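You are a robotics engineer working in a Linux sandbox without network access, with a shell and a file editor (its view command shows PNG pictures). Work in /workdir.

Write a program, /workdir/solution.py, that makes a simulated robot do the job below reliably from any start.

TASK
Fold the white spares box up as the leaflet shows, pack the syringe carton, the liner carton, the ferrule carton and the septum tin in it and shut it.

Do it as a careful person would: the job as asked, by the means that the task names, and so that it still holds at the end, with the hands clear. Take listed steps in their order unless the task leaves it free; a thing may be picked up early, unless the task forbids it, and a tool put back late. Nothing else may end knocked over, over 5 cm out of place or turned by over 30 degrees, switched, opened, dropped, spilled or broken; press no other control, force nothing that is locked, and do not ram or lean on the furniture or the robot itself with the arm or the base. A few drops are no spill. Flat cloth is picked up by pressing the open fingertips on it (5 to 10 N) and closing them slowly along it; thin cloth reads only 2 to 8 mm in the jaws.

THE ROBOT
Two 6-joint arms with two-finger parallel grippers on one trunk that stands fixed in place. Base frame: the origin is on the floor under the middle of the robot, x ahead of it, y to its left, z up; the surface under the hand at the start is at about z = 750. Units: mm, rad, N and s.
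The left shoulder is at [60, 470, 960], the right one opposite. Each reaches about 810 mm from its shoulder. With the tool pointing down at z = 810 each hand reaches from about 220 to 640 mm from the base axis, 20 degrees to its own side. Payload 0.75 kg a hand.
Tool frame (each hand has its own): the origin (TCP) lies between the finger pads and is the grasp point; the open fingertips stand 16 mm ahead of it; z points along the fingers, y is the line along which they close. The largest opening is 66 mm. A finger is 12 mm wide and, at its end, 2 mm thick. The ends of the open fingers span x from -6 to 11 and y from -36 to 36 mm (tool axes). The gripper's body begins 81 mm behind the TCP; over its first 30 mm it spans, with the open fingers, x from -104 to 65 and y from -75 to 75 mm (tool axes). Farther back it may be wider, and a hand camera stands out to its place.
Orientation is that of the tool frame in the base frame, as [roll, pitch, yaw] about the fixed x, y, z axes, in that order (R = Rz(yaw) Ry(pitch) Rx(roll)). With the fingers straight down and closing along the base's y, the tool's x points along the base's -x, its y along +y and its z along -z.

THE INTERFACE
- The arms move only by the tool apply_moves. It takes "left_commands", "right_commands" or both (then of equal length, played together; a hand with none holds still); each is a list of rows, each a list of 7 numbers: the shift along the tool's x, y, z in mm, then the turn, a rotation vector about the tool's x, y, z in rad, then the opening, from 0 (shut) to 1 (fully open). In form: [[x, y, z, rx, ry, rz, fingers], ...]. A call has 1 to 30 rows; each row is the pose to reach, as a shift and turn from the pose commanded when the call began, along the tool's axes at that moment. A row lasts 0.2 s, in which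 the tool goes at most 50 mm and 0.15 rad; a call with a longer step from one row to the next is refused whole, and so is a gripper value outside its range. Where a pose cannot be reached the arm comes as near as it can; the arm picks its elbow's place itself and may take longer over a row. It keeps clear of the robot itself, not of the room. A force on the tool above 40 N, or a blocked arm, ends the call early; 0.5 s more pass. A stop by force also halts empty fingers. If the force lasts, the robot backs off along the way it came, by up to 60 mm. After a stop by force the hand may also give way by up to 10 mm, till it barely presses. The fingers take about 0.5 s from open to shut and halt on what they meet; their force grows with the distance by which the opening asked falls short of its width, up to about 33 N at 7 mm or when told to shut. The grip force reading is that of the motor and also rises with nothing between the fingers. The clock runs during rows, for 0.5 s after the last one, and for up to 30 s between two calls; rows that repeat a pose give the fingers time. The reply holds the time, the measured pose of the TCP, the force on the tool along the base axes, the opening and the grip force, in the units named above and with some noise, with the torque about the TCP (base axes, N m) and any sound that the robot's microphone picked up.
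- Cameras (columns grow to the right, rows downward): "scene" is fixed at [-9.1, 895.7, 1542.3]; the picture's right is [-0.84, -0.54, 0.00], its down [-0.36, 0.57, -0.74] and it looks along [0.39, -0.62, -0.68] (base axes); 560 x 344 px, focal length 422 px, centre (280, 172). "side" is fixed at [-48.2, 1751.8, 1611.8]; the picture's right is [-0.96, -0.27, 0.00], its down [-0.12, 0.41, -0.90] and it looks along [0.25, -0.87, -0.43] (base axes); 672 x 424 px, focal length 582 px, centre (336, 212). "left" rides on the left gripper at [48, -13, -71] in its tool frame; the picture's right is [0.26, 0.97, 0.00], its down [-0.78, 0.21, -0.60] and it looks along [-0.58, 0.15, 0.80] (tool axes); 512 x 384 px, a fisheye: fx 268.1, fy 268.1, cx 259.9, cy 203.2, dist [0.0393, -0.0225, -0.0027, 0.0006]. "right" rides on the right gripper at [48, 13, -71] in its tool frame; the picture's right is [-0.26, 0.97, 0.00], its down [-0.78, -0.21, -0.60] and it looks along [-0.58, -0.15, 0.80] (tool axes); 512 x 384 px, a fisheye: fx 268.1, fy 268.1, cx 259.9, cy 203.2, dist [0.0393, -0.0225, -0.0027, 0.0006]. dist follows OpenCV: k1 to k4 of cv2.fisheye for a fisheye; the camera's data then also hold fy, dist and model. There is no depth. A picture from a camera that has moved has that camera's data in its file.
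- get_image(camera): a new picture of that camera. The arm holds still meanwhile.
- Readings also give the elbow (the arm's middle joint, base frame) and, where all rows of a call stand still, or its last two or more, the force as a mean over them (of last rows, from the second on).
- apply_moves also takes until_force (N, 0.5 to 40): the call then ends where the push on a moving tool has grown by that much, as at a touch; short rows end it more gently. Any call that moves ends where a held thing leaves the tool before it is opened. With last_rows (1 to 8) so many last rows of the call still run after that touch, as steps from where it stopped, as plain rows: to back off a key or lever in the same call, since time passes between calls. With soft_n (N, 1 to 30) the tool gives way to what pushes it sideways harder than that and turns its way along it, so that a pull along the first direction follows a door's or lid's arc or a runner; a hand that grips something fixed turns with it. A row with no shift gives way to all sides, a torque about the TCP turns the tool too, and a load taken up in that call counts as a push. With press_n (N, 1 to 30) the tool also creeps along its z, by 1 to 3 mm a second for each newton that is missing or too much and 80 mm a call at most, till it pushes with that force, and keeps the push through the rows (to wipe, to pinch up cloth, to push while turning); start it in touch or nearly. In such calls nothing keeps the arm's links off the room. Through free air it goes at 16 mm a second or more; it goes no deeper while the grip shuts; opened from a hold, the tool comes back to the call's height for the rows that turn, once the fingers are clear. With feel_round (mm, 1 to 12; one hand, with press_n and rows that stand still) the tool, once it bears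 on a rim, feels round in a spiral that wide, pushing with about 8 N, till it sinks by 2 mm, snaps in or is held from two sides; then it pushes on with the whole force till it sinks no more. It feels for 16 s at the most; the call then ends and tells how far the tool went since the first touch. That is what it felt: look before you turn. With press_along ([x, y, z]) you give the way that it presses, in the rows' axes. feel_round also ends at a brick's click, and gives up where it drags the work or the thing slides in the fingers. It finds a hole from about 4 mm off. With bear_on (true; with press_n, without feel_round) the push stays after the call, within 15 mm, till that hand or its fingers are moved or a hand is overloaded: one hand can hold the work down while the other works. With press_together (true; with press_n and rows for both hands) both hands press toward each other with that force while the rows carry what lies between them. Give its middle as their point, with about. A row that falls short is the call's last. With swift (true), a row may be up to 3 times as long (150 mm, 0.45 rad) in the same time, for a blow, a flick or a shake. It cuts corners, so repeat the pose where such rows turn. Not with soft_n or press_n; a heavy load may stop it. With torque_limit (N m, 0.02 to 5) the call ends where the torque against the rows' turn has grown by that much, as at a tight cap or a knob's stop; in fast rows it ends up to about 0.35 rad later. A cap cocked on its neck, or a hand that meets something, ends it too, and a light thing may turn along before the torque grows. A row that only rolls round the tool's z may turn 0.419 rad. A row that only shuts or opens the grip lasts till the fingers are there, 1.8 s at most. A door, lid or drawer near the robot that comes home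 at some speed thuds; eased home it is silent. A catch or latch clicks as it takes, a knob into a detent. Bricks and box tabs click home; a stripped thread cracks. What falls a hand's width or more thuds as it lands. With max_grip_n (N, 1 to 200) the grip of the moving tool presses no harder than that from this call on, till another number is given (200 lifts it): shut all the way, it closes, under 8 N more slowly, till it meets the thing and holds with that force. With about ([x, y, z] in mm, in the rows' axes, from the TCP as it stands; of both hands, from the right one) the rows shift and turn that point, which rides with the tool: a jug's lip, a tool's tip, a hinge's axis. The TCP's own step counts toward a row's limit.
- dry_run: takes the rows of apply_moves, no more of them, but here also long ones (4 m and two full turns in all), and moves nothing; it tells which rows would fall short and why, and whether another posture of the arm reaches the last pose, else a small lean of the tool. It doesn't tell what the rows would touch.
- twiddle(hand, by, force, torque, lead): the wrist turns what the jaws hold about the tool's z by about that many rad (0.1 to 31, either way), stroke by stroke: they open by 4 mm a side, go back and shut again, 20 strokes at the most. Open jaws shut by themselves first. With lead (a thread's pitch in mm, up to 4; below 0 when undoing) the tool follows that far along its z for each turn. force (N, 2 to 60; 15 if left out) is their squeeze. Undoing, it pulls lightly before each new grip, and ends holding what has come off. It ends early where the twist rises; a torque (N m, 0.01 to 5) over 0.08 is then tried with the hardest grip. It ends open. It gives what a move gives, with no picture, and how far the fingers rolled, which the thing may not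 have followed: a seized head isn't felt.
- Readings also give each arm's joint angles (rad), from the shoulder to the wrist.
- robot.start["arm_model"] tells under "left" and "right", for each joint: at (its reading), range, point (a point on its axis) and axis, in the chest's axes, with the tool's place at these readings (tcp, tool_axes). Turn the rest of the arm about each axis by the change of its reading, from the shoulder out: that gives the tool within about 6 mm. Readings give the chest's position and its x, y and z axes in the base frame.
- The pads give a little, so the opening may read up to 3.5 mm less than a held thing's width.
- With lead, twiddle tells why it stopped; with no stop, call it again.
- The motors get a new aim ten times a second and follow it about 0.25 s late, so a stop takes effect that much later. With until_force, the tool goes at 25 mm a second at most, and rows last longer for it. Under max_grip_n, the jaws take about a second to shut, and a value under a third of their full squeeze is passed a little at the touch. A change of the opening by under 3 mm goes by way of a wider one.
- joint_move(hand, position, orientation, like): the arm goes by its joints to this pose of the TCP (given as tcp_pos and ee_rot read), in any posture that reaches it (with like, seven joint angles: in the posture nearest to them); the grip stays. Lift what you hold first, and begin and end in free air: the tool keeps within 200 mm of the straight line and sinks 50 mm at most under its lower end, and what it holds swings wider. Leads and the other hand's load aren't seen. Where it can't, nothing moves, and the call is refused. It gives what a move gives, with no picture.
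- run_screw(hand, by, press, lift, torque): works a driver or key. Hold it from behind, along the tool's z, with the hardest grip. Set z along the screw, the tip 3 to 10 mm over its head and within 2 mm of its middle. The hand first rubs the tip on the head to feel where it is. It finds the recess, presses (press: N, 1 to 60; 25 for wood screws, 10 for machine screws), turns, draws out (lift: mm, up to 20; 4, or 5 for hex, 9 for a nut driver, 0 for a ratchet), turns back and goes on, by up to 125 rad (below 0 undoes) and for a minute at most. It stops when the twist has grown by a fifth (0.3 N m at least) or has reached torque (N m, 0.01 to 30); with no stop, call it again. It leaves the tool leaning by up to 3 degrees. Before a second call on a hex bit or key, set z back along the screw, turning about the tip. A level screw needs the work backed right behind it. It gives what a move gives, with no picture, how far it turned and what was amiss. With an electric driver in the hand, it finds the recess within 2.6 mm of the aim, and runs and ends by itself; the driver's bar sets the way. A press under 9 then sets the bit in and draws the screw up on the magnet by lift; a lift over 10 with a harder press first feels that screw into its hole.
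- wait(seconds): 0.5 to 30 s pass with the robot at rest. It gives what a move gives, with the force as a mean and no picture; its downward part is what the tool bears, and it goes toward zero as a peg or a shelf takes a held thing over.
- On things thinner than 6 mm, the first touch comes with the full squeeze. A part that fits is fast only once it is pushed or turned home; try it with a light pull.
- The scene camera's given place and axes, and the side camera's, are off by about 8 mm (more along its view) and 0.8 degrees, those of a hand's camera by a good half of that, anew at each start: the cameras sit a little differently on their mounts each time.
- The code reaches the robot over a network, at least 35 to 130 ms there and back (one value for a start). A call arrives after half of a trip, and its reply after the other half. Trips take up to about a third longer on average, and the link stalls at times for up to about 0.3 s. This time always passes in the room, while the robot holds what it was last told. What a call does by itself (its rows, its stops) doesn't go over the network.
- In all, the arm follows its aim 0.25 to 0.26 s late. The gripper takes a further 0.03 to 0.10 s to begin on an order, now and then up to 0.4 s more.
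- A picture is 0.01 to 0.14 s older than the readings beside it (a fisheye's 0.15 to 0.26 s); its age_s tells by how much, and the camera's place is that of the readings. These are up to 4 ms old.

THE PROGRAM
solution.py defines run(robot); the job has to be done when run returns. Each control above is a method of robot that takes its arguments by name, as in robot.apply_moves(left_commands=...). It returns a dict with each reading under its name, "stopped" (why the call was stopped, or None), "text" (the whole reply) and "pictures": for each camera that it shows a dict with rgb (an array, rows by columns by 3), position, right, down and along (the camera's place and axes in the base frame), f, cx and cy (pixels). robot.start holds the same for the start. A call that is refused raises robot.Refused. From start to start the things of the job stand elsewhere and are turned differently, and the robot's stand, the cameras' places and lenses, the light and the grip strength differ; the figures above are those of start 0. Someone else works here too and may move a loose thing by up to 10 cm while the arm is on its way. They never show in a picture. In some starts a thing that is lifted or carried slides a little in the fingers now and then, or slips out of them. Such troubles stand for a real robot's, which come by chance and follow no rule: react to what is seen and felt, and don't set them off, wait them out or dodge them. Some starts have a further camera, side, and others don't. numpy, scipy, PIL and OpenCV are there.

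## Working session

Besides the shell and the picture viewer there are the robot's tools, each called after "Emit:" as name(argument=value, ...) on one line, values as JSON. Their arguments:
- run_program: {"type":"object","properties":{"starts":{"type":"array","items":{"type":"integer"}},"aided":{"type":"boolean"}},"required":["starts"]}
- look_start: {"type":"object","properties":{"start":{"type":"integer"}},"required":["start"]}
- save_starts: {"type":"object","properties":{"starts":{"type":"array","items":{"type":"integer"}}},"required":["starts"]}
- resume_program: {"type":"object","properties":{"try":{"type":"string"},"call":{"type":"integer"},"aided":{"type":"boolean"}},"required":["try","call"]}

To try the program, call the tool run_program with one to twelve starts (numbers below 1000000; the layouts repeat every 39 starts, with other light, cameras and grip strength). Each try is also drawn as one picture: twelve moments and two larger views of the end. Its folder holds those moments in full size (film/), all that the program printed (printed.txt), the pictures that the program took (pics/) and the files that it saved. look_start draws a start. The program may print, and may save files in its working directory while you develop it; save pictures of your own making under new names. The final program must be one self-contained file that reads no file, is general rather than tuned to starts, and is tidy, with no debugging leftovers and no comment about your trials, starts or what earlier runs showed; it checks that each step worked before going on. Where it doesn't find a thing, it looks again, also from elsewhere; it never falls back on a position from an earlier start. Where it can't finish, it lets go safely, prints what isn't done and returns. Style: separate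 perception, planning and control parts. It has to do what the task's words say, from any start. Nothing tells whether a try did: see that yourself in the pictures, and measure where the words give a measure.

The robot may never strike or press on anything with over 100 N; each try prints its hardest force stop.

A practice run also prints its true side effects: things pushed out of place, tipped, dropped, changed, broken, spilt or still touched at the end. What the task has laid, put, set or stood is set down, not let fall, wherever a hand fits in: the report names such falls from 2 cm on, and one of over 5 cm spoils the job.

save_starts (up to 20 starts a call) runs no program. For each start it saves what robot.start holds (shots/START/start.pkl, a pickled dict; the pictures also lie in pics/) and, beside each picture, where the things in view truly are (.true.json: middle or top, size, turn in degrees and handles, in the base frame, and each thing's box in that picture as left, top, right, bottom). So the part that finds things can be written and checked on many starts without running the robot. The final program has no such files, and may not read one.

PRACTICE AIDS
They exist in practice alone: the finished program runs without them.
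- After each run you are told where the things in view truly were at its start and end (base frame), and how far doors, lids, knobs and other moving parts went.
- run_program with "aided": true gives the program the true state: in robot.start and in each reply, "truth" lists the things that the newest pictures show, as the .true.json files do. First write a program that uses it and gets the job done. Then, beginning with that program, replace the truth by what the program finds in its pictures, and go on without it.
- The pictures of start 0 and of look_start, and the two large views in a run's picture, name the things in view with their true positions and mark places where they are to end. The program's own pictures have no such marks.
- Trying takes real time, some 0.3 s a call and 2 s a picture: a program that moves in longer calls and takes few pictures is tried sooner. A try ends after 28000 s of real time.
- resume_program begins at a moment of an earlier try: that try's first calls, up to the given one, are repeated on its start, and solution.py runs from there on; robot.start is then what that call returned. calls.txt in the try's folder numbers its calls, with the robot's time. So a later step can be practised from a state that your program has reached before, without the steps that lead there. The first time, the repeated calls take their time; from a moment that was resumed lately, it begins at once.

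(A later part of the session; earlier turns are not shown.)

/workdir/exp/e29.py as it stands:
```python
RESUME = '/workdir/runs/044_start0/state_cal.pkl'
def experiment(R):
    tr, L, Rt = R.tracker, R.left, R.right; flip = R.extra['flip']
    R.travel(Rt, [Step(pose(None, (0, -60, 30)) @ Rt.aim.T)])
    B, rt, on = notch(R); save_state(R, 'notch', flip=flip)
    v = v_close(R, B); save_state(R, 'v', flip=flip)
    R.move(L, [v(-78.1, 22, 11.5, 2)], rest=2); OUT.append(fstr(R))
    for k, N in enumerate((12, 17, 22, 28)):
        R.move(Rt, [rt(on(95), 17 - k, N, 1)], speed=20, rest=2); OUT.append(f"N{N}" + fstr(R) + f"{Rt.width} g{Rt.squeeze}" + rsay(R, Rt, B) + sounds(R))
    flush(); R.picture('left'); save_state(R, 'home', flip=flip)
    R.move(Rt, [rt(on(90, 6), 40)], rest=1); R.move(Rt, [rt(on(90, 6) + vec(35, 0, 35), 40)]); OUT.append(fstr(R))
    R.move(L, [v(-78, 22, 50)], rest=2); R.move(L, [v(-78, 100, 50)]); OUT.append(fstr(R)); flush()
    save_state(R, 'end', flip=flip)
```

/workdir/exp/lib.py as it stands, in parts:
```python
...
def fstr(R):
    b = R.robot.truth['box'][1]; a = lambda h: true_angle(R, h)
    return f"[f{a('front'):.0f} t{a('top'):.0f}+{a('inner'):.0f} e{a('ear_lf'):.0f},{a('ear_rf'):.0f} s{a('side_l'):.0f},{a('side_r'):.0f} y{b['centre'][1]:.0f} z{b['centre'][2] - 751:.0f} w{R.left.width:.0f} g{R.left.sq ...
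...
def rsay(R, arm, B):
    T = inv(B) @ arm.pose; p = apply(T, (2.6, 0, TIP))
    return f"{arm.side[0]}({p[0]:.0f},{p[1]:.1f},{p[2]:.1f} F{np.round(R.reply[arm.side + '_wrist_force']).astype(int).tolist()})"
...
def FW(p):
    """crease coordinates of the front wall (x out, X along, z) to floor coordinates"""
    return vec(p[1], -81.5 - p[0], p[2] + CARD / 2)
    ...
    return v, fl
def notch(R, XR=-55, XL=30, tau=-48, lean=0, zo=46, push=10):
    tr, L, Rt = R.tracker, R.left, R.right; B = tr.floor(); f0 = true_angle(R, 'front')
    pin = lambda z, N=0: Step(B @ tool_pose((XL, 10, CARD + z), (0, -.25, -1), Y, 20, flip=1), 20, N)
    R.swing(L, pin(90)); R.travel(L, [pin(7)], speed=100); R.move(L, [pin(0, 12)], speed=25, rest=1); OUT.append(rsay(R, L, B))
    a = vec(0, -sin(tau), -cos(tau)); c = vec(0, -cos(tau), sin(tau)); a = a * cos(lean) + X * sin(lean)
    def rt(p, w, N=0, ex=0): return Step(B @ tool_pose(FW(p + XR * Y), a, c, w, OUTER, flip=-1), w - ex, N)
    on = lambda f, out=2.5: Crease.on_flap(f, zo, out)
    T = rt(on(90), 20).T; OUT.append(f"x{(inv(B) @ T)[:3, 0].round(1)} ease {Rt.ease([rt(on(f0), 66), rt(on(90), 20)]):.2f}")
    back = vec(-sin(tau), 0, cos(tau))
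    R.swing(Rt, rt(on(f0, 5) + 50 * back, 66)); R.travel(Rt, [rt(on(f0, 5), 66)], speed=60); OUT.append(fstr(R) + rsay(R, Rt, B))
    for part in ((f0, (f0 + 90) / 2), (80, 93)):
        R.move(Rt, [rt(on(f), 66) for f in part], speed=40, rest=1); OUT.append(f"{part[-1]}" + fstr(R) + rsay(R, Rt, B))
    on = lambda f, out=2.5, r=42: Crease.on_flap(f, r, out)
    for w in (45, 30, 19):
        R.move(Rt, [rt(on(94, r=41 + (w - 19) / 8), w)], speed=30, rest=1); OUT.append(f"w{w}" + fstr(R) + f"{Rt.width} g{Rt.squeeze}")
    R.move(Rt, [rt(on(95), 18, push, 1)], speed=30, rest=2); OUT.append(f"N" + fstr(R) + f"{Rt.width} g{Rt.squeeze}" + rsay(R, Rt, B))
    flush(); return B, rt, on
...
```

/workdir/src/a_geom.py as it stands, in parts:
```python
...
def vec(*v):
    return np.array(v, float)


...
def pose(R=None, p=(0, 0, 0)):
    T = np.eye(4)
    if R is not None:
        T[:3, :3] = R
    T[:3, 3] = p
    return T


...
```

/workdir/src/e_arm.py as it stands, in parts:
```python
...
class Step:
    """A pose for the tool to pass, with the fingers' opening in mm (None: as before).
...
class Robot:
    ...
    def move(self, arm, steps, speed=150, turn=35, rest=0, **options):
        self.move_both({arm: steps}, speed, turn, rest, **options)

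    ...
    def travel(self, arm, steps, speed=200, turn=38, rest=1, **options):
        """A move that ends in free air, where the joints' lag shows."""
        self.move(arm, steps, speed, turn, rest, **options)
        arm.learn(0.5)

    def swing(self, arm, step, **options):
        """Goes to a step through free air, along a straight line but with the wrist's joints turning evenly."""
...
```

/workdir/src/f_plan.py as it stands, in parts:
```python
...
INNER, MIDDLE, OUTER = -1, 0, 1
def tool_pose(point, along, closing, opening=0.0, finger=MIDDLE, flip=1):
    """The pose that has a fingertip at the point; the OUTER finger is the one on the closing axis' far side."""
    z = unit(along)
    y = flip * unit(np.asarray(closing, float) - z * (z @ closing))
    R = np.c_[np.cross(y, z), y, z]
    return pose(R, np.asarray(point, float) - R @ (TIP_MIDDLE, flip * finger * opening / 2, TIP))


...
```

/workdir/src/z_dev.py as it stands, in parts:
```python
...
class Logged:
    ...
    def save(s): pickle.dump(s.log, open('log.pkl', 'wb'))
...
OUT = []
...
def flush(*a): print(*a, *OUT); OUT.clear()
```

```bash
cd /workdir && ls runs/052_start0/film runs/052_start0/pics; python3 - <<'EOF'
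import pickle,numpy as np
from PIL import Image
import glob
log=pickle.load(open('runs/052_start0/log.pkl','rb'))
for i,(k,a,r) in enumerate(log):
    if 12<i<27 and 'left_tcp_pos' in r: print(371+i,list(a)[:2],r['left_tcp_pos'],r['left_ee_rot'],r['left_wrist_force'],r['left_wrist_torque'],r['left_grip_width'],'|',r['right_tcp_pos'],r['right_wrist_force'],r['right_wrist_torque'],(r['stopped'] or '')[:30])
f=sorted(glob.glob('runs/052_start0/film/*')); p=sorted(glob.glob('runs/052_start0/pics/*.png'))
W=Image.new('RGB',(1300,520)); a=Image.open(f[7]); W.paste(a.crop((220,40,480,240)).resize((676,520)),(0,0)); W.paste(Image.open(p[-1]).resize((620,465)),(680,0)); W.save('v/a.png')
EOF
```

```text
runs/052_start0/film:
00_707s.png
01_707s.png
02_707s.png
03_745s.png
04_745s.png
05_745s.png
06_745s.png
07_745s.png
08_745s.png
09_751s.png
10_751s.png
11_751s.png

runs/052_start0/pics:
427_right.json
427_right.png
454_left.json
454_left.png
384 ['right_commands', 'left_commands'] [404.2, 264.3, 771.0] [-2.89, 0.012, -3.08] [-3.1, 4.2, 15.4] [0.21, 0.03, -0.12] 19.6 | [321.8, 158.4, 810.0] [-9.2, -13.8, 4.1] [0.15, -0.05, -0.21] 
385 ['left_commands'] [405.9, 262.0, 845.4] [-2.888, 0.011, -3.079] [-2.0, 1.9, -7.8] [-0.12, -0.22, 0.09] 19.6 | [321.8, 159.7, 811.5] [-7.3, -11.1, 4.2] [0.07, 0.01, -0.01] 
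386 ['left_commands'] [431.8, 171.9, 846.5] [-3.131, -0.365, -3.084] [-16.5, 11.5, 0.2] [-0.21, -0.28, 0.04] 60.0 | [322.4, 159.9, 812.1] [-5.3, -8.3, 3.3] [0.08, 0.04, -0.01] 
387 ['left_commands'] [430.5, 171.0, 826.2] [-3.14, -0.361, -3.086] [3.0, -0.8, 4.5] [0.12, 0.34, 0.01] 60.0 | [322.6, 160.1, 812.3] [-4.3, -8.4, 3.4] [0.06, 0.01, -0.02] 
388 ['left_commands'] [430.7, 168.6, 808.3] [3.141, -0.372, -3.087] [15.4, -10.2, -1.8] [-0.13, -0.27, 0.04] 60.0 | [322.8, 160.0, 812.3] [-2.1, -4.8, 1.3] [0.01, -0.19, -0.08] stopped in row 4 (right hand):
389 ['left_commands', 'right_commands'] [430.6, 165.4, 807.6] [-3.133, -0.365, -3.089] [-8.8, 8.4, 2.9] [0.31, 0.25, -0.15] 60.0 | [322.3, 160.8, 812.7] [-1.7, -2.7, 1.8] [0.08, 0.02, -0.09] 
390 ['left_commands'] [433.9, 172.4, 809.7] [-3.117, -0.347, -3.087] [-15.0, 12.9, 11.4] [0.13, -0.09, 0.03] 15.3 | [322.1, 160.7, 812.4] [-1.5, -1.8, 2.9] [0.03, 0.04, 0.01] 
391 ['left_commands'] [434.9, 170.2, 809.3] [-3.113, -0.345, -3.085] [-14.6, 14.2, 18.1] [0.15, 0.11, -0.1] 13.8 | [322.2, 160.5, 812.1] [-0.9, -2.5, 2.0] [-0.03, 0.05, -0.01] 
392 ['left_commands'] [435.0, 169.7, 808.8] [-3.115, -0.347, -3.086] [-8.9, 10.6, 19.1] [0.28, 0.41, -0.13] 13.8 | [322.3, 160.3, 812.0] [-1.5, -2.2, 2.3] [0.0, 0.01, -0.02] 
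393 ['right_commands'] [435.0, 169.0, 808.4] [-3.114, -0.346, -3.088] [-8.7, 10.7, 19.8] [0.4, 0.43, -0.12] 13.8 | [321.5, 158.6, 809.1] [-0.3, 0.8, 3.4] [0.05, 0.05, -0.04] 
394 ['right_commands'] [435.1, 168.5, 808.1] [-3.112, -0.345, -3.091] [-10.4, 10.0, 17.7] [0.41, 0.29, -0.14] 13.7 | [321.2, 158.3, 808.9] [3.3, 7.1, 5.8] [0.1, 0.13, 0.02] 
395 ['right_commands'] [435.0, 167.2, 807.3] [-3.107, -0.347, -3.091] [-15.7, 13.2, 16.8] [0.14, -0.22, 0.02] 13.2 | [321.2, 158.0, 809.0] [4.1, 8.8, 8.3] [-0.03, 0.11, 0.18] 
396 ['right_commands'] [435.0, 166.8, 807.0] [-3.106, -0.349, -3.091] [-12.9, 10.1, 15.9] [0.22, -0.08, -0.03] 13.1 | [321.3, 157.9, 808.9] [4.5, 7.8, 10.8] [-0.03, -0.02, 0.02] 
```

View /workdir/v/a.png

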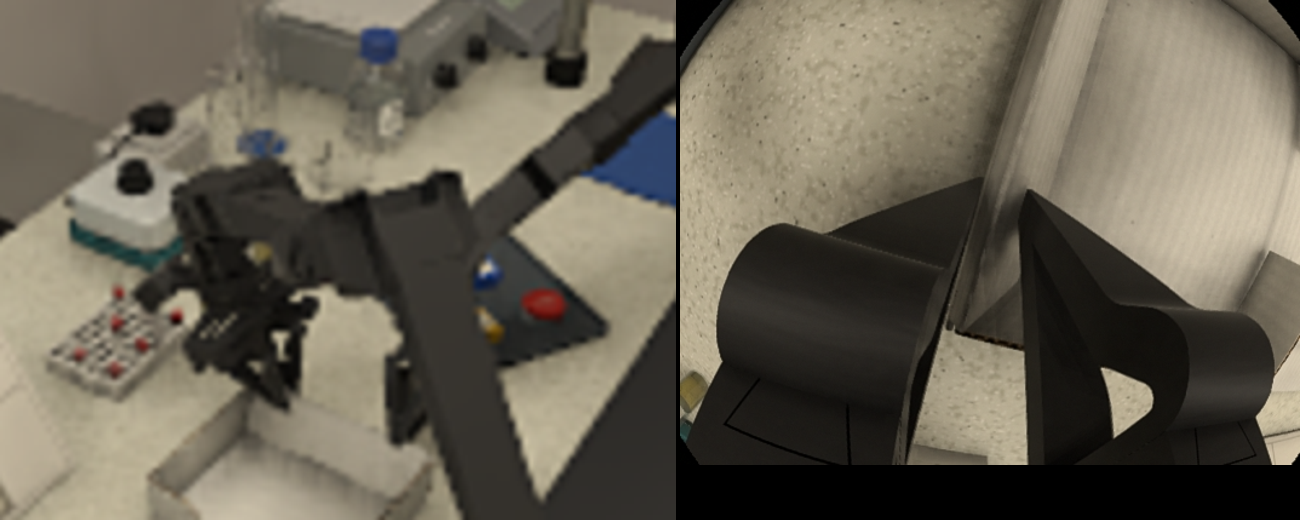

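```bash
cd /workdir && cat >> exp/lib.py <<'EOF'
def v_close(R, B, XL=48, z=14):
    L = R.left; lean = (-.4, 0, -1)
    v = lambda y, z, w, N=0: Step(B @ tool_pose((XL, y, z), lean, Y, flip=1), w, N)
    vi = lambda x, z, w, N=0: Step(B @ tool_pose(FW(vec(x, XL, z)), lean, -Y, w, INNER, flip=-1), w, N)
    R.move(L, [Step(pose(None, 75 * Z) @ L.aim.T, 20)]); OUT.append(fstr(R))
    R.swing(L, vi(-36, 85, 50)); R.travel(L, [vi(-36, 62, 50)], speed=70); OUT.append(fstr(R))
    R.move(L, [vi(-35, 46, 50), vi(-31, 32, 48, 4)], speed=40); OUT.append(fstr(R) + rsay(R, L, B))
    R.move(L, [vi(-26, 18, 40, 9)], speed=30, rest=1); OUT.append(fstr(R) + rsay(R, L, B))
    R.move(L, [vi(-24, 16, 28, 8), vi(-17, 12, 19, 5)], speed=15, rest=1); OUT.append(fstr(R) + rsay(R, L, B))
    R.move(L, [v(-78.1, z, 7, 2)], speed=15, rest=3); OUT.append(fstr(R) + rsay(R, L, B)); flush()
    return v
EOF
sed -i 's/v(-78.1, 22, 11.5, 2)/v(-78.1, 14, 11.5, 2)/; s/v(-78, 22, 50)/v(-78, 16, 50)/' exp/e29.py; sed -i 's/zo=46, push=10/zo=46, push=14/' exp/lib.py; ./mk e29 && python3 mock.py 0 2>&1 | tail -3
```

```text
ok
mock end 41 s 29 calls
```

Emit:
resume_program(try="044_start0", call=371, aided=true)

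```text
start 0: the program ran to its end; ended at 755 s after 31 calls; force stops 0; side effects: none; picture: runs/053_start0/film.png
truly, at the start (base frame, mm): white spares box middle [412.0, 257.0, 751.0], turned 0.0 degrees; syringe carton middle [466.0, -183.0, 764.0], turned -121.0 degrees; white spares box inside top [412.0, 259.0, 753.0], turned 0.0 degrees; liner carton middle [404.0, -131.0, 763.0], turned -126.0 degrees; ferrule carton middle [351.0, -59.0, 763.0], turned -119.0 degrees; septum tin middle [304.0, -132.0, 764.0], turned -123.0 degrees; grey picking tray middle [392.0, -135.0, 756.0], turned -123.0 degrees; white spares box left side middle [294.0, 257.0, 751.0], turned to 0.0 degrees (shut 90.0, open 0.0); white spares box front wall middle [413.0, 149.0, 751.0], turned to -0.0 degrees (shut 90.0, open 0.0); white spares box left front ear middle [295.0, 149.0, 751.0], turned to -0.0 degrees (shut 90.0, open 0.0); white spares box wall top middle [413.0, 119.0, 751.0], turned to -0.0 degrees (shut 90.0, open 0.0); white spares box inner wall middle [413.0, 90.0, 751.0], turned to -0.0 degrees (shut 90.0, open 0.0); white spares box back wall middle [412.0, 366.0, 751.0], turned to -0.0 degrees (shut 90.0, open 0.0); white spares box left back ear middle [294.0, 364.0, 751.0], turned to 0.0 degrees (shut 90.0, open 0.0); headspace cap middle [605.0, -64.0, 821.0], turned -90.0 degrees; white spares box right side middle [530.0, 258.0, 751.0], turned to 0.0 degrees (shut 90.0, open 0.0)
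truly, at the end (base frame, mm): white spares box middle [368.0, 259.0, 751.0], turned 2.0 degrees; syringe carton middle [466.0, -183.0, 764.0], turned -121.0 degrees; white spares box inside top [368.0, 260.0, 753.0], turned 2.0 degrees; liner carton middle [404.0, -131.0, 763.0], turned -126.0 degrees; ferrule carton middle [351.0, -59.0, 763.0], turned -119.0 degrees; septum tin middle [304.0, -132.0, 764.0], turned -123.0 degrees; white spares box inner wall middle [371.0, 166.0, 811.0], turned to 77.4 degrees (shut 90.0, open 0.0); white spares box wall top middle [372.0, 143.0, 796.0], turned to 24.1 degrees (shut 90.0, open 0.0); white spares box right front ear middle [435.0, 181.0, 780.0], turned to 86.9 degrees (shut 90.0, open 0.0); white spares box left front ear middle [307.0, 177.0, 780.0], turned to 86.8 degrees (shut 90.0, open 0.0); white spares box front wall middle [371.0, 161.0, 772.0], turned to 51.6 degrees (shut 90.0, open 0.0); white spares box right side middle [461.0, 262.0, 778.0], turned to 86.5 degrees (shut 90.0, open 0.0); white spares box left side middle [275.0, 256.0, 778.0], turned to 86.5 degrees (shut 90.0, open 0.0); white spares box right back ear middle [429.0, 342.0, 780.0], turned to 83.4 degrees (shut 90.0, open 0.0); vial cap middle [604.0, 157.0, 782.0], turned -90.0 degrees; vial cap middle [604.0, 200.0, 782.0], turned -90.0 degrees
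truly, parts that move: white spares box left side turns from 90 (shut) to 0 (open) degrees: 0 at the start, 0 to 87.8 on the way, 86.5 at the end; white spares box front wall turns from 90 (shut) to 0 (open) degrees: -0 at the start, -0 to 90.5 on the way, 51.6 at the end; white spares box left front ear turns from 90 (shut) to 0 (open) degrees: -0 at the start, -0 to 89.9 on the way, 86.8 at the end; white spares box wall top turns from 90 (shut) to 0 (open) degrees: -0 at the start, -0 to 55.6 on the way, 24.1 at the end; white spares box inner wall turns from 90 (shut) to 0 (open) degrees: -0 at the start, -0 to 125.8 on the way, 77.4 at the end; white spares box back wall turns from 90 (shut) to 0 (open) degrees: -0 at the start, -0 to 0.3 on the way, 0.2 at the end; white spares box left back ear turns from 90 (shut) to 0 (open) degrees: 0 at the start, 0 to 76.6 on the way, 76.6 at the end; white spares box right side turns from 90 (shut) to 0 (open) degrees: 0 at the start, 0 to 87.8 on the way, 86.5 at the end
```

```bash
cd /workdir; cat $(ls -d runs/* | tail -1)/more.txt
```

```text
l(27,10.9,5.2 F[-5, 4, 19]) x[-1. -0.  0.] ease 0.27 [f49 t0+68 e87,87 s83,83 y247 z0 w20 g0 F20]r(-54,-94.0,56.9 F[-7, -15, 4]) 69.4[f66 t0+68 e87,87 s83,83 y247 z0 w20 g0 F20]r(-54,-79.1,65.8 F[-10, -18, 4]) 93[f89 t0+68 e90,90 s83,83 y247 z0 w20 g0 F19]r(-54,-61.2,68.4 F[-10, -21, 4]) w45[f87 t0+68 e89,89 s83,83 y249 z0 w20 g0 F19]45.1 g0.7 w30[f88 t1+76 e89,89 s83,83 y249 z0 w20 g0 F20]29.7 g0.0 w19[f89 t1+85 e89,89 s83,83 y249 z0 w20 g0 F20]19.3 g0.9 N[f89 t5+114 e90,90 s83,83 y249 z0 w20 g0 F19]17.7 g2.4r(-54,-75.4,50.5 F[-2, -5, 10])
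STATE notch call 383
[f89 t5+114 e90,90 s83,83 y249 z0 w20 g0 F-8] [f89 t5+114 e90,90 s83,83 y249 z0 w50 g0 F4] [f90 t11+119 e90,90 s84,84 y247 z0 w48 g1 F10]l(50,-76.3,37.4 F[-15, 11, 10]) [f90 t12+124 e90,90 s85,85 y242 z2 w42 g11 F0]l(51,-75.0,18.3 F[16, -8, 0]) [f90 t30+126 e90,90 s86,86 y246 z1 w26 g19 F-0]l(48,-72.7,14.9 F[-14, 10, 0]) [f90 t48+123 e90,90 s87,87 y248 z4 w14 g19 F0]l(47,-78.4,17.4 F[-9, 5, 0])
STATE v call 391
[f90 t52+122 e90,90 s88,88 y247 z2 w12 g6 F-0] N12[f90 t53+122 e90,90 s88,88 y247 z2 w12 g5 F0]17.6 g8.5r(-56,-74.9,47.5 F[1, 3, 2]) N17[f90 t53+122 e90,90 s88,88 y248 z2 w12 g4 F0]17.3 g9.5r(-56,-74.9,47.1 F[6, 10, 6]) N22[f90 t54+121 e90,90 s88,88 y248 z2 w12 g4 F-0]17.0 g16.0r(-56,-75.2,46.9 F[4, 8, 6]) N28[f90 t56+120 e90,90 s88,88 y248 z4 w12 g4 F0]16.8 g17.9r(-56,-76.7,46.6 F[8, 14, 10])
STATE home call 397
[f90 t55+120 e90,90 s88,88 y246 z2 w12 g3 F3] [f52 t24+77 e87,87 s86,86 y259 z0 w50 g0 F-7]
STATE end call 402
```

```bash
cd /workdir; ls; ls exp; wc -l src/*.py exp/lib.py; cat exp/e29.py; grep -n "^def " exp/lib.py
```

```text
__pycache__
an1.py
an10.py
an11.py
an12.py
an13.py
an14.py
an15.py
an2.py
an3.py
an4.py
an5.py
an6.py
an7.py
an8.py
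an9.py
cal.pkl
dev.py
exp
fit0.py
geo.py
lay.py
mk
mock.py
ortho.py
pics
q1.py
runs
shots
show
solution.py
src
start0
summ.py
t1.py
t2.py
v
e1.py
e10.py
e11.py
e12.py
e13.py
e14.py
e15.py
e16.py
e17.py
e18.py
e19.py
e2.py
e20.py
e21.py
e22.py
e23.py
e24.py
e25.py
e26.py
e27.py
e28.py
e29.py
e3.py
e4.py
e5.py
e6.py
e7.py
e8.py
e9.py
lib.py
  139 src/a_geom.py
   79 src/b_kin.py
   77 src/c_model.py
  392 src/d_see.py
  211 src/e_arm.py
   38 src/f_plan.py
   86 src/z_dev.py
  529 exp/lib.py
 1551 total
RESUME = '/workdir/runs/044_start0/state_cal.pkl'
def experiment(R):
    tr, L, Rt = R.tracker, R.left, R.right; flip = R.extra['flip']
    R.travel(Rt, [Step(pose(None, (0, -60, 30)) @ Rt.aim.T)])
    B, rt, on = notch(R); save_state(R, 'notch', flip=flip)
    v = v_close(R, B); save_state(R, 'v', flip=flip)
    R.move(L, [v(-78.1, 14, 11.5, 2)], rest=2); OUT.append(fstr(R))
    for k, N in enumerate((12, 17, 22, 28)):
        R.move(Rt, [rt(on(95), 17 - k, N, 1)], speed=20, rest=2); OUT.append(f"N{N}" + fstr(R) + f"{Rt.width} g{Rt.squeeze}" + rsay(R, Rt, B) + sounds(R))
    flush(); R.picture('left'); save_state(R, 'home', flip=flip)
    R.move(Rt, [rt(on(90, 6), 40)], rest=1); R.move(Rt, [rt(on(90, 6) + vec(35, 0, 35), 40)]); OUT.append(fstr(R))
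    R.move(L, [v(-78, 16, 50)], rest=2); R.move(L, [v(-78, 100, 50)]); OUT.append(fstr(R)); flush()
    save_state(R, 'end', flip=flip)
1:def tilt_of(R, C):
3:def mom(R, C): return (inv(C.frame)[:3, :3] @ R.reply['left_wrist_torque'])[1]
4:def fz(R): return R.reply['left_wrist_force'][2]
5:def tlook(R, T, opening=66):
12:def drag(R, x, y, yaw, at=(0, 0), N=10):
18:def pinch(R, name, C, want=20, d=9, ex=7, t0=-3.2, roll=42, force=200):
35:def fork(R, name, C, a0, upto=90):
47:def fold(R, name, C, r, top, hold=15):
53:def raise_flap(R, name, flip=None):
64:def press(R, step, want=20, N=10):
70:def pinch2(R, name, C, want=18, d=12, ex=3, level=0.0, roll=12, force=200, turn=25):
85:def tab(R, flip, x=50.5, push=3, lift=12, N=6, force=200):
94:def balance(R, C, E, w, want, level=0.1, t=-4.0, dt=0.5):
102:def slit(R, name, C, want=18, more=0.5, roll=12, rows=10):
112:def pinch3(R, name, C, want=24, d=12, ex=5, back=0.5, roll=12, dwell=3, slow=(0.3, 0.6, 1.0, 1.5, 2.5), drag=0):
121:def recover(R, e):
123:def raise_flap(R, name, flip, slits=()):
137:def best_flip(R, name):
139:def ear_tool(R, name, a, r, z, flip, lean=0):
142:def fold_ear(R, name, top=148, r=36, z=30, hold=15):
152:def raise_flap(R, name, flip, along=0):
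163:def fold(R, name, C, r, top, hold=12, N=4):
169:def pinch4(R, name, C, want=24, ex=6, back=0.0, dt=0.5, level=0.1, rolls=(0.5, 1, 2, 4, 8, 14), drag=0, gap=3.5, pre=0, yaw=0, one=False):
181:def pinch5(R, name, C, want=22, ex=5.5, drag=2.5, roll=42):
190:def raise_flap(R, name, flip, along=0):
201:def wall_point(f, t, r, outside=0.0):
203:def fstr(R):
206:def pinch5(R, name, C, want=22, ex=5.5, drag=2.5, roll=42, hold=7):
216:def raise_flap(R, name, flip, along=0):
227:def clamp_front(R, flip, N=14, ex=4, roll=40, upto=88, hold=12):
242:def clamp_front(R, flip, N=14, c=57, force=200, roll=40, upto=88, hold=12, want=18, t=0.5):
259:def drag(R, x, y, yaw, at=(0, 0), N=16):
265:def wall2(f, t, r, outside=0.0, top=8):
267:def sounds(R): return ' '.join(l for l in R.reply['text'].split('\n') if any(w in l.lower() for w in ('sound', 'hear', 'click', 'microph')))
268:def roll_over(R, flip, r=36, tau=-20):
286:def grip_raise(R, flip, r=34, hold=12, phi=152, top=93):
295:def roll_over(R, flip, r=36, tau=-15):
309:def clamp2(R, flip, N=20, force=9, roll=46, hold=10, want=18, d=4, along=0):
324:def roll_over(R, flip, r=36, tau=-15, force=9):
340:def roll_over(R, flip, r=36, tau=-15, force=8):
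360:def roll_in(R, flip, r=36, tau=-15):
374:def ridge(R, flip, r=3, w=36, yaw=50):
389:def top_pinch(R, flip, d=11, force=15, roll=22, want=22, hold=10):
402:def tilt_press(R, C, zo, tau=-52, force=5, pushes=(10, 18, 26)):
414:def tilt_press(R, C, zo, tau=-52, pushes=(10, 18, 26), slack=1.5):
425:def roll_in(R, flip, r=24, tau=-15, z=42, hold=6):
438:def tilt_press(R, C, z0=42, tau=-50, w=13, pushes=(14, 20, 28), N=8):
449:def rsay(R, arm, B):
452:def flip_for(arm, make):
454:def rlook(R, arm, T, opening=66, truth=False):
458:def FW(p):
461:def two_arm_roll(R, r=32, XR=-55, XL=45, zdir=(0.28, 0.6, -0.75)):
473:def v_close(R, B, XL=48, z=24):
483:def notch(R, XR=-55, XL=30, tau=-48, lean=0, zo=46, push=14):
500:def v_close(R, B, XL=48, z=22):
508:def v_close(R, B, XL=48, z=24, r=34):
519:def v_close(R, B, XL=48, z=14):
```

```bash
cd /workdir; cat src/a_geom.py src/b_kin.py src/c_model.py
```

```text
import re

import numpy as np
import cv2
from scipy import ndimage
from scipy.optimize import least_squares
from scipy.spatial.transform import Rotation

# =====================================================================================
# Geometry: poses are 4 x 4 matrices, lengths are in mm, angles in degrees unless noted
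# =====================================================================================

X, Y, Z = np.eye(3)


def vec(*v):
    return np.array(v, float)


def unit(v):
    v = np.asarray(v, float)
    return v / np.linalg.norm(v)


def sin(deg):
    return np.sin(np.radians(deg))


def cos(deg):
    return np.cos(np.radians(deg))


def rot(axis, deg):
    return Rotation.from_rotvec(unit(axis) * np.radians(deg)).as_matrix()


def pose(R=None, p=(0, 0, 0)):
    T = np.eye(4)
    if R is not None:
        T[:3, :3] = R
    T[:3, 3] = p
    return T


def inv(T):
    return pose(T[:3, :3].T, -T[:3, :3].T @ T[:3, 3])


def apply(T, pts):
    return np.asarray(pts, float) @ T[:3, :3].T + T[:3, 3]


def turn_about(point, axis, deg):
    R = rot(axis, deg)
    return pose(R, np.asarray(point, float) - R @ point)


def to_six(T):
    """Shift (mm) and rotation vector (rad) of a pose."""
    return np.r_[T[:3, 3], Rotation.from_matrix(T[:3, :3]).as_rotvec()]


def from_six(v):
    return pose(Rotation.from_rotvec(v[3:6]).as_matrix(), v[:3])


def blend(A, B, t):
    """The pose that lies the share t of the way from A to B."""
    return A @ from_six(t * to_six(inv(A) @ B))


def flat_pose(x, y, z, yaw):
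    return pose(rot(Z, yaw), (x, y, z))


def yaw_of(T):
    return np.degrees(np.arctan2(T[1, 0], T[0, 0]))


def wrap(deg, period=360.0):
    return (deg + period / 2) % period - period / 2


class View:
    """A picture with its lens and the pose of its camera (axes: right, down, along)."""

    def __init__(self, picture):
        self.rgb = np.asarray(picture["rgb"])
        self.height, self.width = self.rgb.shape[:2]
        axes = np.c_[picture["right"], picture["down"], picture["along"]]
        self.T = pose(Rotation.from_matrix(axes).as_matrix(), picture["position"])
        self.f = vec(picture["f"], picture.get("fy", picture["f"]))
        self.c = vec(picture["cx"], picture["cy"])
        self.fisheye = picture.get("model") == "fisheye"
        self.dist = np.asarray(picture.get("dist", np.zeros(5)), float)

    def _radius(self, theta):
        t2, k = theta * theta, self.dist
        return theta * (1 + t2 * (k[0] + t2 * (k[1] + t2 * (k[2] + t2 * k[3]))))

    def pixels(self, pts):
        """Pixels of points given in the camera's frame."""
        pts = np.asarray(pts, float)
        if self.fisheye:
            r = np.hypot(pts[..., 0], pts[..., 1]) + 1e-9
            theta = np.arctan2(r, pts[..., 2])
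            scale = np.where(theta < 1.35, self._radius(theta), 10.0) / r
            return pts[..., :2] * scale[..., None] * self.f + self.c
        xy = pts[..., :2] / np.maximum(pts[..., 2:], 1e-3)
        return xy * self.f + self.c

    def project(self, pts, T=None):
        return self.pixels(apply(inv(self.T if T is None else T), pts))

    def rays(self, px):
        """Unit rays of pixels in the camera's frame."""
        xy = (np.asarray(px, float) - self.c) / self.f
        if self.fisheye:
            r = np.linalg.norm(xy, axis=-1) + 1e-9
            table = np.linspace(0, 1.35, 400)
            theta = np.interp(r, self._radius(table), table)
            return np.concatenate([xy * (np.sin(theta) / r)[..., None], np.cos(theta)[..., None]], -1)
        d = np.concatenate([xy, np.ones(xy.shape[:-1] + (1,))], -1)
        return d / np.linalg.norm(d, axis=-1, keepdims=True)

    def on_level(self, px, z, T=None):
        """Points at height z that the pixels look at."""
        T = self.T if T is None else T
        d = self.rays(px) @ T[:3, :3].T
        return T[:3, 3] + d * ((z - T[2, 3]) / np.minimum(d[..., 2], -1e-3))[..., None]

    def sample(self, image, px):
        px = np.asarray(px, np.float32)
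        flat = px.reshape(-1, 2)
        n = len(flat)
        grid = np.zeros((-(-n // 1024) * 1024, 2), np.float32)
        grid[:n] = flat
        out = cv2.remap(image, grid.reshape(-1, 1024, 2), None, cv2.INTER_LINEAR)
        return out.reshape((-1,) + image.shape[2:])[:n].reshape(px.shape[:-1] + image.shape[2:])


# =====================================================================================
# Kinematics of one arm
# =====================================================================================

UPPER_ARM, ELBOW_OFFSET, FOREARM, WRIST_TO_TCP = 300.0, 60.0, 300.0, 199.8
TIP = 16.0          # the fingertips' place along the tool's z
FULL_OPENING = 66.0


def _ry(a):
    c, s = np.cos(a), np.sin(a)
    return np.array([[c, 0, s], [0, 1, 0], [-s, 0, c]])


def _rz(a):
    c, s = np.cos(a), np.sin(a)
    return np.array([[c, -s, 0], [s, c, 0], [0, 0, 1]])


class Chain:
    """Six joints (rad): waist, shoulder, elbow, forearm roll, wrist pitch, wrist roll."""

    USED = [0, 1, 3, 4, 5, 6]

    def __init__(self, start, side):
        model = start["arm_model"][side]
        self.shoulder = np.add(start["chest position"], model["point"][1])
        self.limits = np.array(model["range"])[self.USED]
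        mirror = np.sign(model["axis"][0][2])
        self.sign = vec(mirror, 1, 1, mirror, 1, mirror)

    def frames(self, q):
        """Elbow, wrist and the turn of every link."""
        a = q * self.sign
        R0 = _rz(a[0])
        R1 = R0 @ _ry(a[1])
        R2 = R1 @ _ry(a[2])
        R3 = R2 @ _rz(a[3])
        R4 = R3 @ _ry(a[4])
        elbow = self.shoulder + R1 @ vec(ELBOW_OFFSET, 0, UPPER_ARM)
        return elbow, elbow + FOREARM * R2[:, 2], (R0, R1, R2, R3, R4, R4 @ _rz(a[5]))

    def forward(self, q):
        _, wrist, turns = self.frames(q)
        return pose(turns[5], wrist + WRIST_TO_TCP * turns[5][:, 2])

    def jacobian(self, q, point):
        """Speed of a point of the hand (3 rows) and of its turn (3 rows) for each joint."""
        elbow, wrist, turns = self.frames(q)
        axes = np.array([R[:, k] for R, k in zip(turns, (2, 1, 1, 2, 1, 2))]) * self.sign[:, None]
        pivots = np.array([self.shoulder, self.shoulder, elbow, wrist, wrist, wrist])
        return np.vstack([np.cross(axes, point - pivots).T, axes.T])

    def inverse(self, T, near):
        """The joints for a pose, in the posture nearest to the given one; None out of reach."""
        w = T[:3, 3] - WRIST_TO_TCP * T[:3, 2] - self.shoulder
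        heading, r = np.arctan2(w[1], w[0]), np.hypot(w[0], w[1])
        upper, d = np.hypot(UPPER_ARM, ELBOW_OFFSET), np.linalg.norm(w)
        if d > upper + FOREARM - 1:
            return None
        skew = np.arctan2(ELBOW_OFFSET, UPPER_ARM)
        shoulder = np.arctan2(r, w[2]) - np.arccos((upper**2 + d * d - FOREARM**2) / (2 * upper * d)) - skew
        elbow = np.arccos((d * d - upper**2 - FOREARM**2) / (2 * upper * FOREARM)) + skew
        M = (_rz(heading) @ _ry(shoulder + elbow)).T @ T[:3, :3]
        options = []
        for s in (1, -1):
            a = vec(heading, shoulder, elbow, np.arctan2(s * M[1, 2], s * M[0, 2]),
                    s * np.arccos(np.clip(M[2, 2], -1, 1)), np.arctan2(s * M[2, 1], -s * M[2, 0]))
            q = a * self.sign
            options.append(near + (q - near + np.pi) % (2 * np.pi) - np.pi)
        return min(options, key=lambda q: np.abs(q - near).sum())

    def margin(self, q):
        """How far (rad) the joints keep from their limits."""
        if q is None:
            return -1.0
        return float(np.min(np.minimum(q - self.limits[:, 0], self.limits[:, 1] - q)))


# =====================================================================================
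# The box: panels of the blank in the floor's frame (x to its right, y to its back, z up)
# =====================================================================================

TABLE_Z = 750.0
CARD = 2.9          # thickness of the card


class Panel:
    def __init__(self, parent, outline, hinge=None, outward=None):
        """The outline is convex; the hinge is a point of the crease, outward leads away from it."""
        self.parent = parent
        self.outline = np.array(outline, float)
        if cv2.contourArea(self.outline.astype(np.float32), True) < 0:
            self.outline = self.outline[::-1]
        sides = np.roll(self.outline, -1, 0) - self.outline
        self.normals = np.c_[sides[:, 1], -sides[:, 0]] / np.linalg.norm(sides, axis=1)[:, None]
        self.offsets = (self.normals * self.outline).sum(1)
        if parent:
            self.hinge, self.outward = vec(*hinge, CARD / 2), vec(*outward, 0)
            self.axis = np.cross(self.outward, Z)
            self.length = float((self.outline @ outward).max() - np.dot(hinge, outward))

    def outside(self, xy):
        """How far points of the panel's plane lie beyond its outline."""
        return (xy @ self.normals.T - self.offsets).max(-1)


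def _blank():
    def across(*half):
        return list(half) + [(-x, y) for x, y in reversed(half)]

    panels = {"floor": Panel(None, across((91.5, -81.5), (91.5, 81.5))),
              "front": Panel("floor", across((92.5, -134.7), (92.5, -81.5)), (0, -81.5), (0, -1)),
              "top": Panel("front", across((89, -141.5), (89, -134.7)), (0, -134.7), (0, -1)),
              "inner": Panel("top", across((85.5, -191.3), (88.5, -141.5)), (0, -141.5), (0, -1)),
              "back": Panel("floor", across((92, 81.5), (92, 135)), (0, 81.5), (0, 1)),
              "lid": Panel("back", across((87.5, 135), (87.5, 288)), (0, 135), (0, 1)),
              "flap": Panel("lid", across((83.5, 288), (71.5, 333.5)), (0, 288), (0, 1))}
    ear = [(95, 78), (142.5, 78), (142, 121.5), (133, 137.7), (95, 137.7)]
    wing = [(87.5, 142.3), (101, 146.7), (112, 156.7), (124, 173.3), (132.5, 191.7), (132.5, 265.7), (87.5, 282)]
    for s, tag in ((-1, "l"), (1, "r")):
        side = [(s * x, y) for x, y in ((91.5, -78), (144.7, -78), (144.7, 78), (91.5, 78))]
        panels["side_" + tag] = Panel("floor", side, (s * 91.5, 0), (s, 0))
        for e, end in ((-1, "f"), (1, "b")):
            panels["ear_" + tag + end] = Panel("side_" + tag, [(s * x, e * y) for x, y in ear], (s * 118, e * 78), (0, e))
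        panels["wing_" + tag] = Panel("lid", [(s * x, y) for x, y in wing], (s * 87.5, 212), (s, 0))
    return panels


PANELS = _blank()
NAMES = list(PANELS)
HINGES = NAMES[1:]


def carried_by(hinge, name):
    while name and name != hinge:
        name = PANELS[name].parent
    return name == hinge


def panel_poses(floor, angles):
    """Pose of every panel's flat coordinates, from the floor's pose and the folds' angles."""
    poses = {"floor": floor}
    for name in HINGES:
        p = PANELS[name]
        poses[name] = poses[p.parent] @ turn_about(p.hinge, p.axis, angles.get(name, 0.0))
    return poses


def finger_corners(opening, side):
    """Corners of the last 30 mm of a finger in the tool's frame; side is the sign of its y."""
    half = opening / 2
    return np.array([(x, side * (half + y), TIP) for x in (-2.2, 7.45) for y in (0, 2.4)]
                    + [(x, side * (half + y), TIP - 30) for x in (-12.75, 13.75) for y in (2.85, 14.6)])
```

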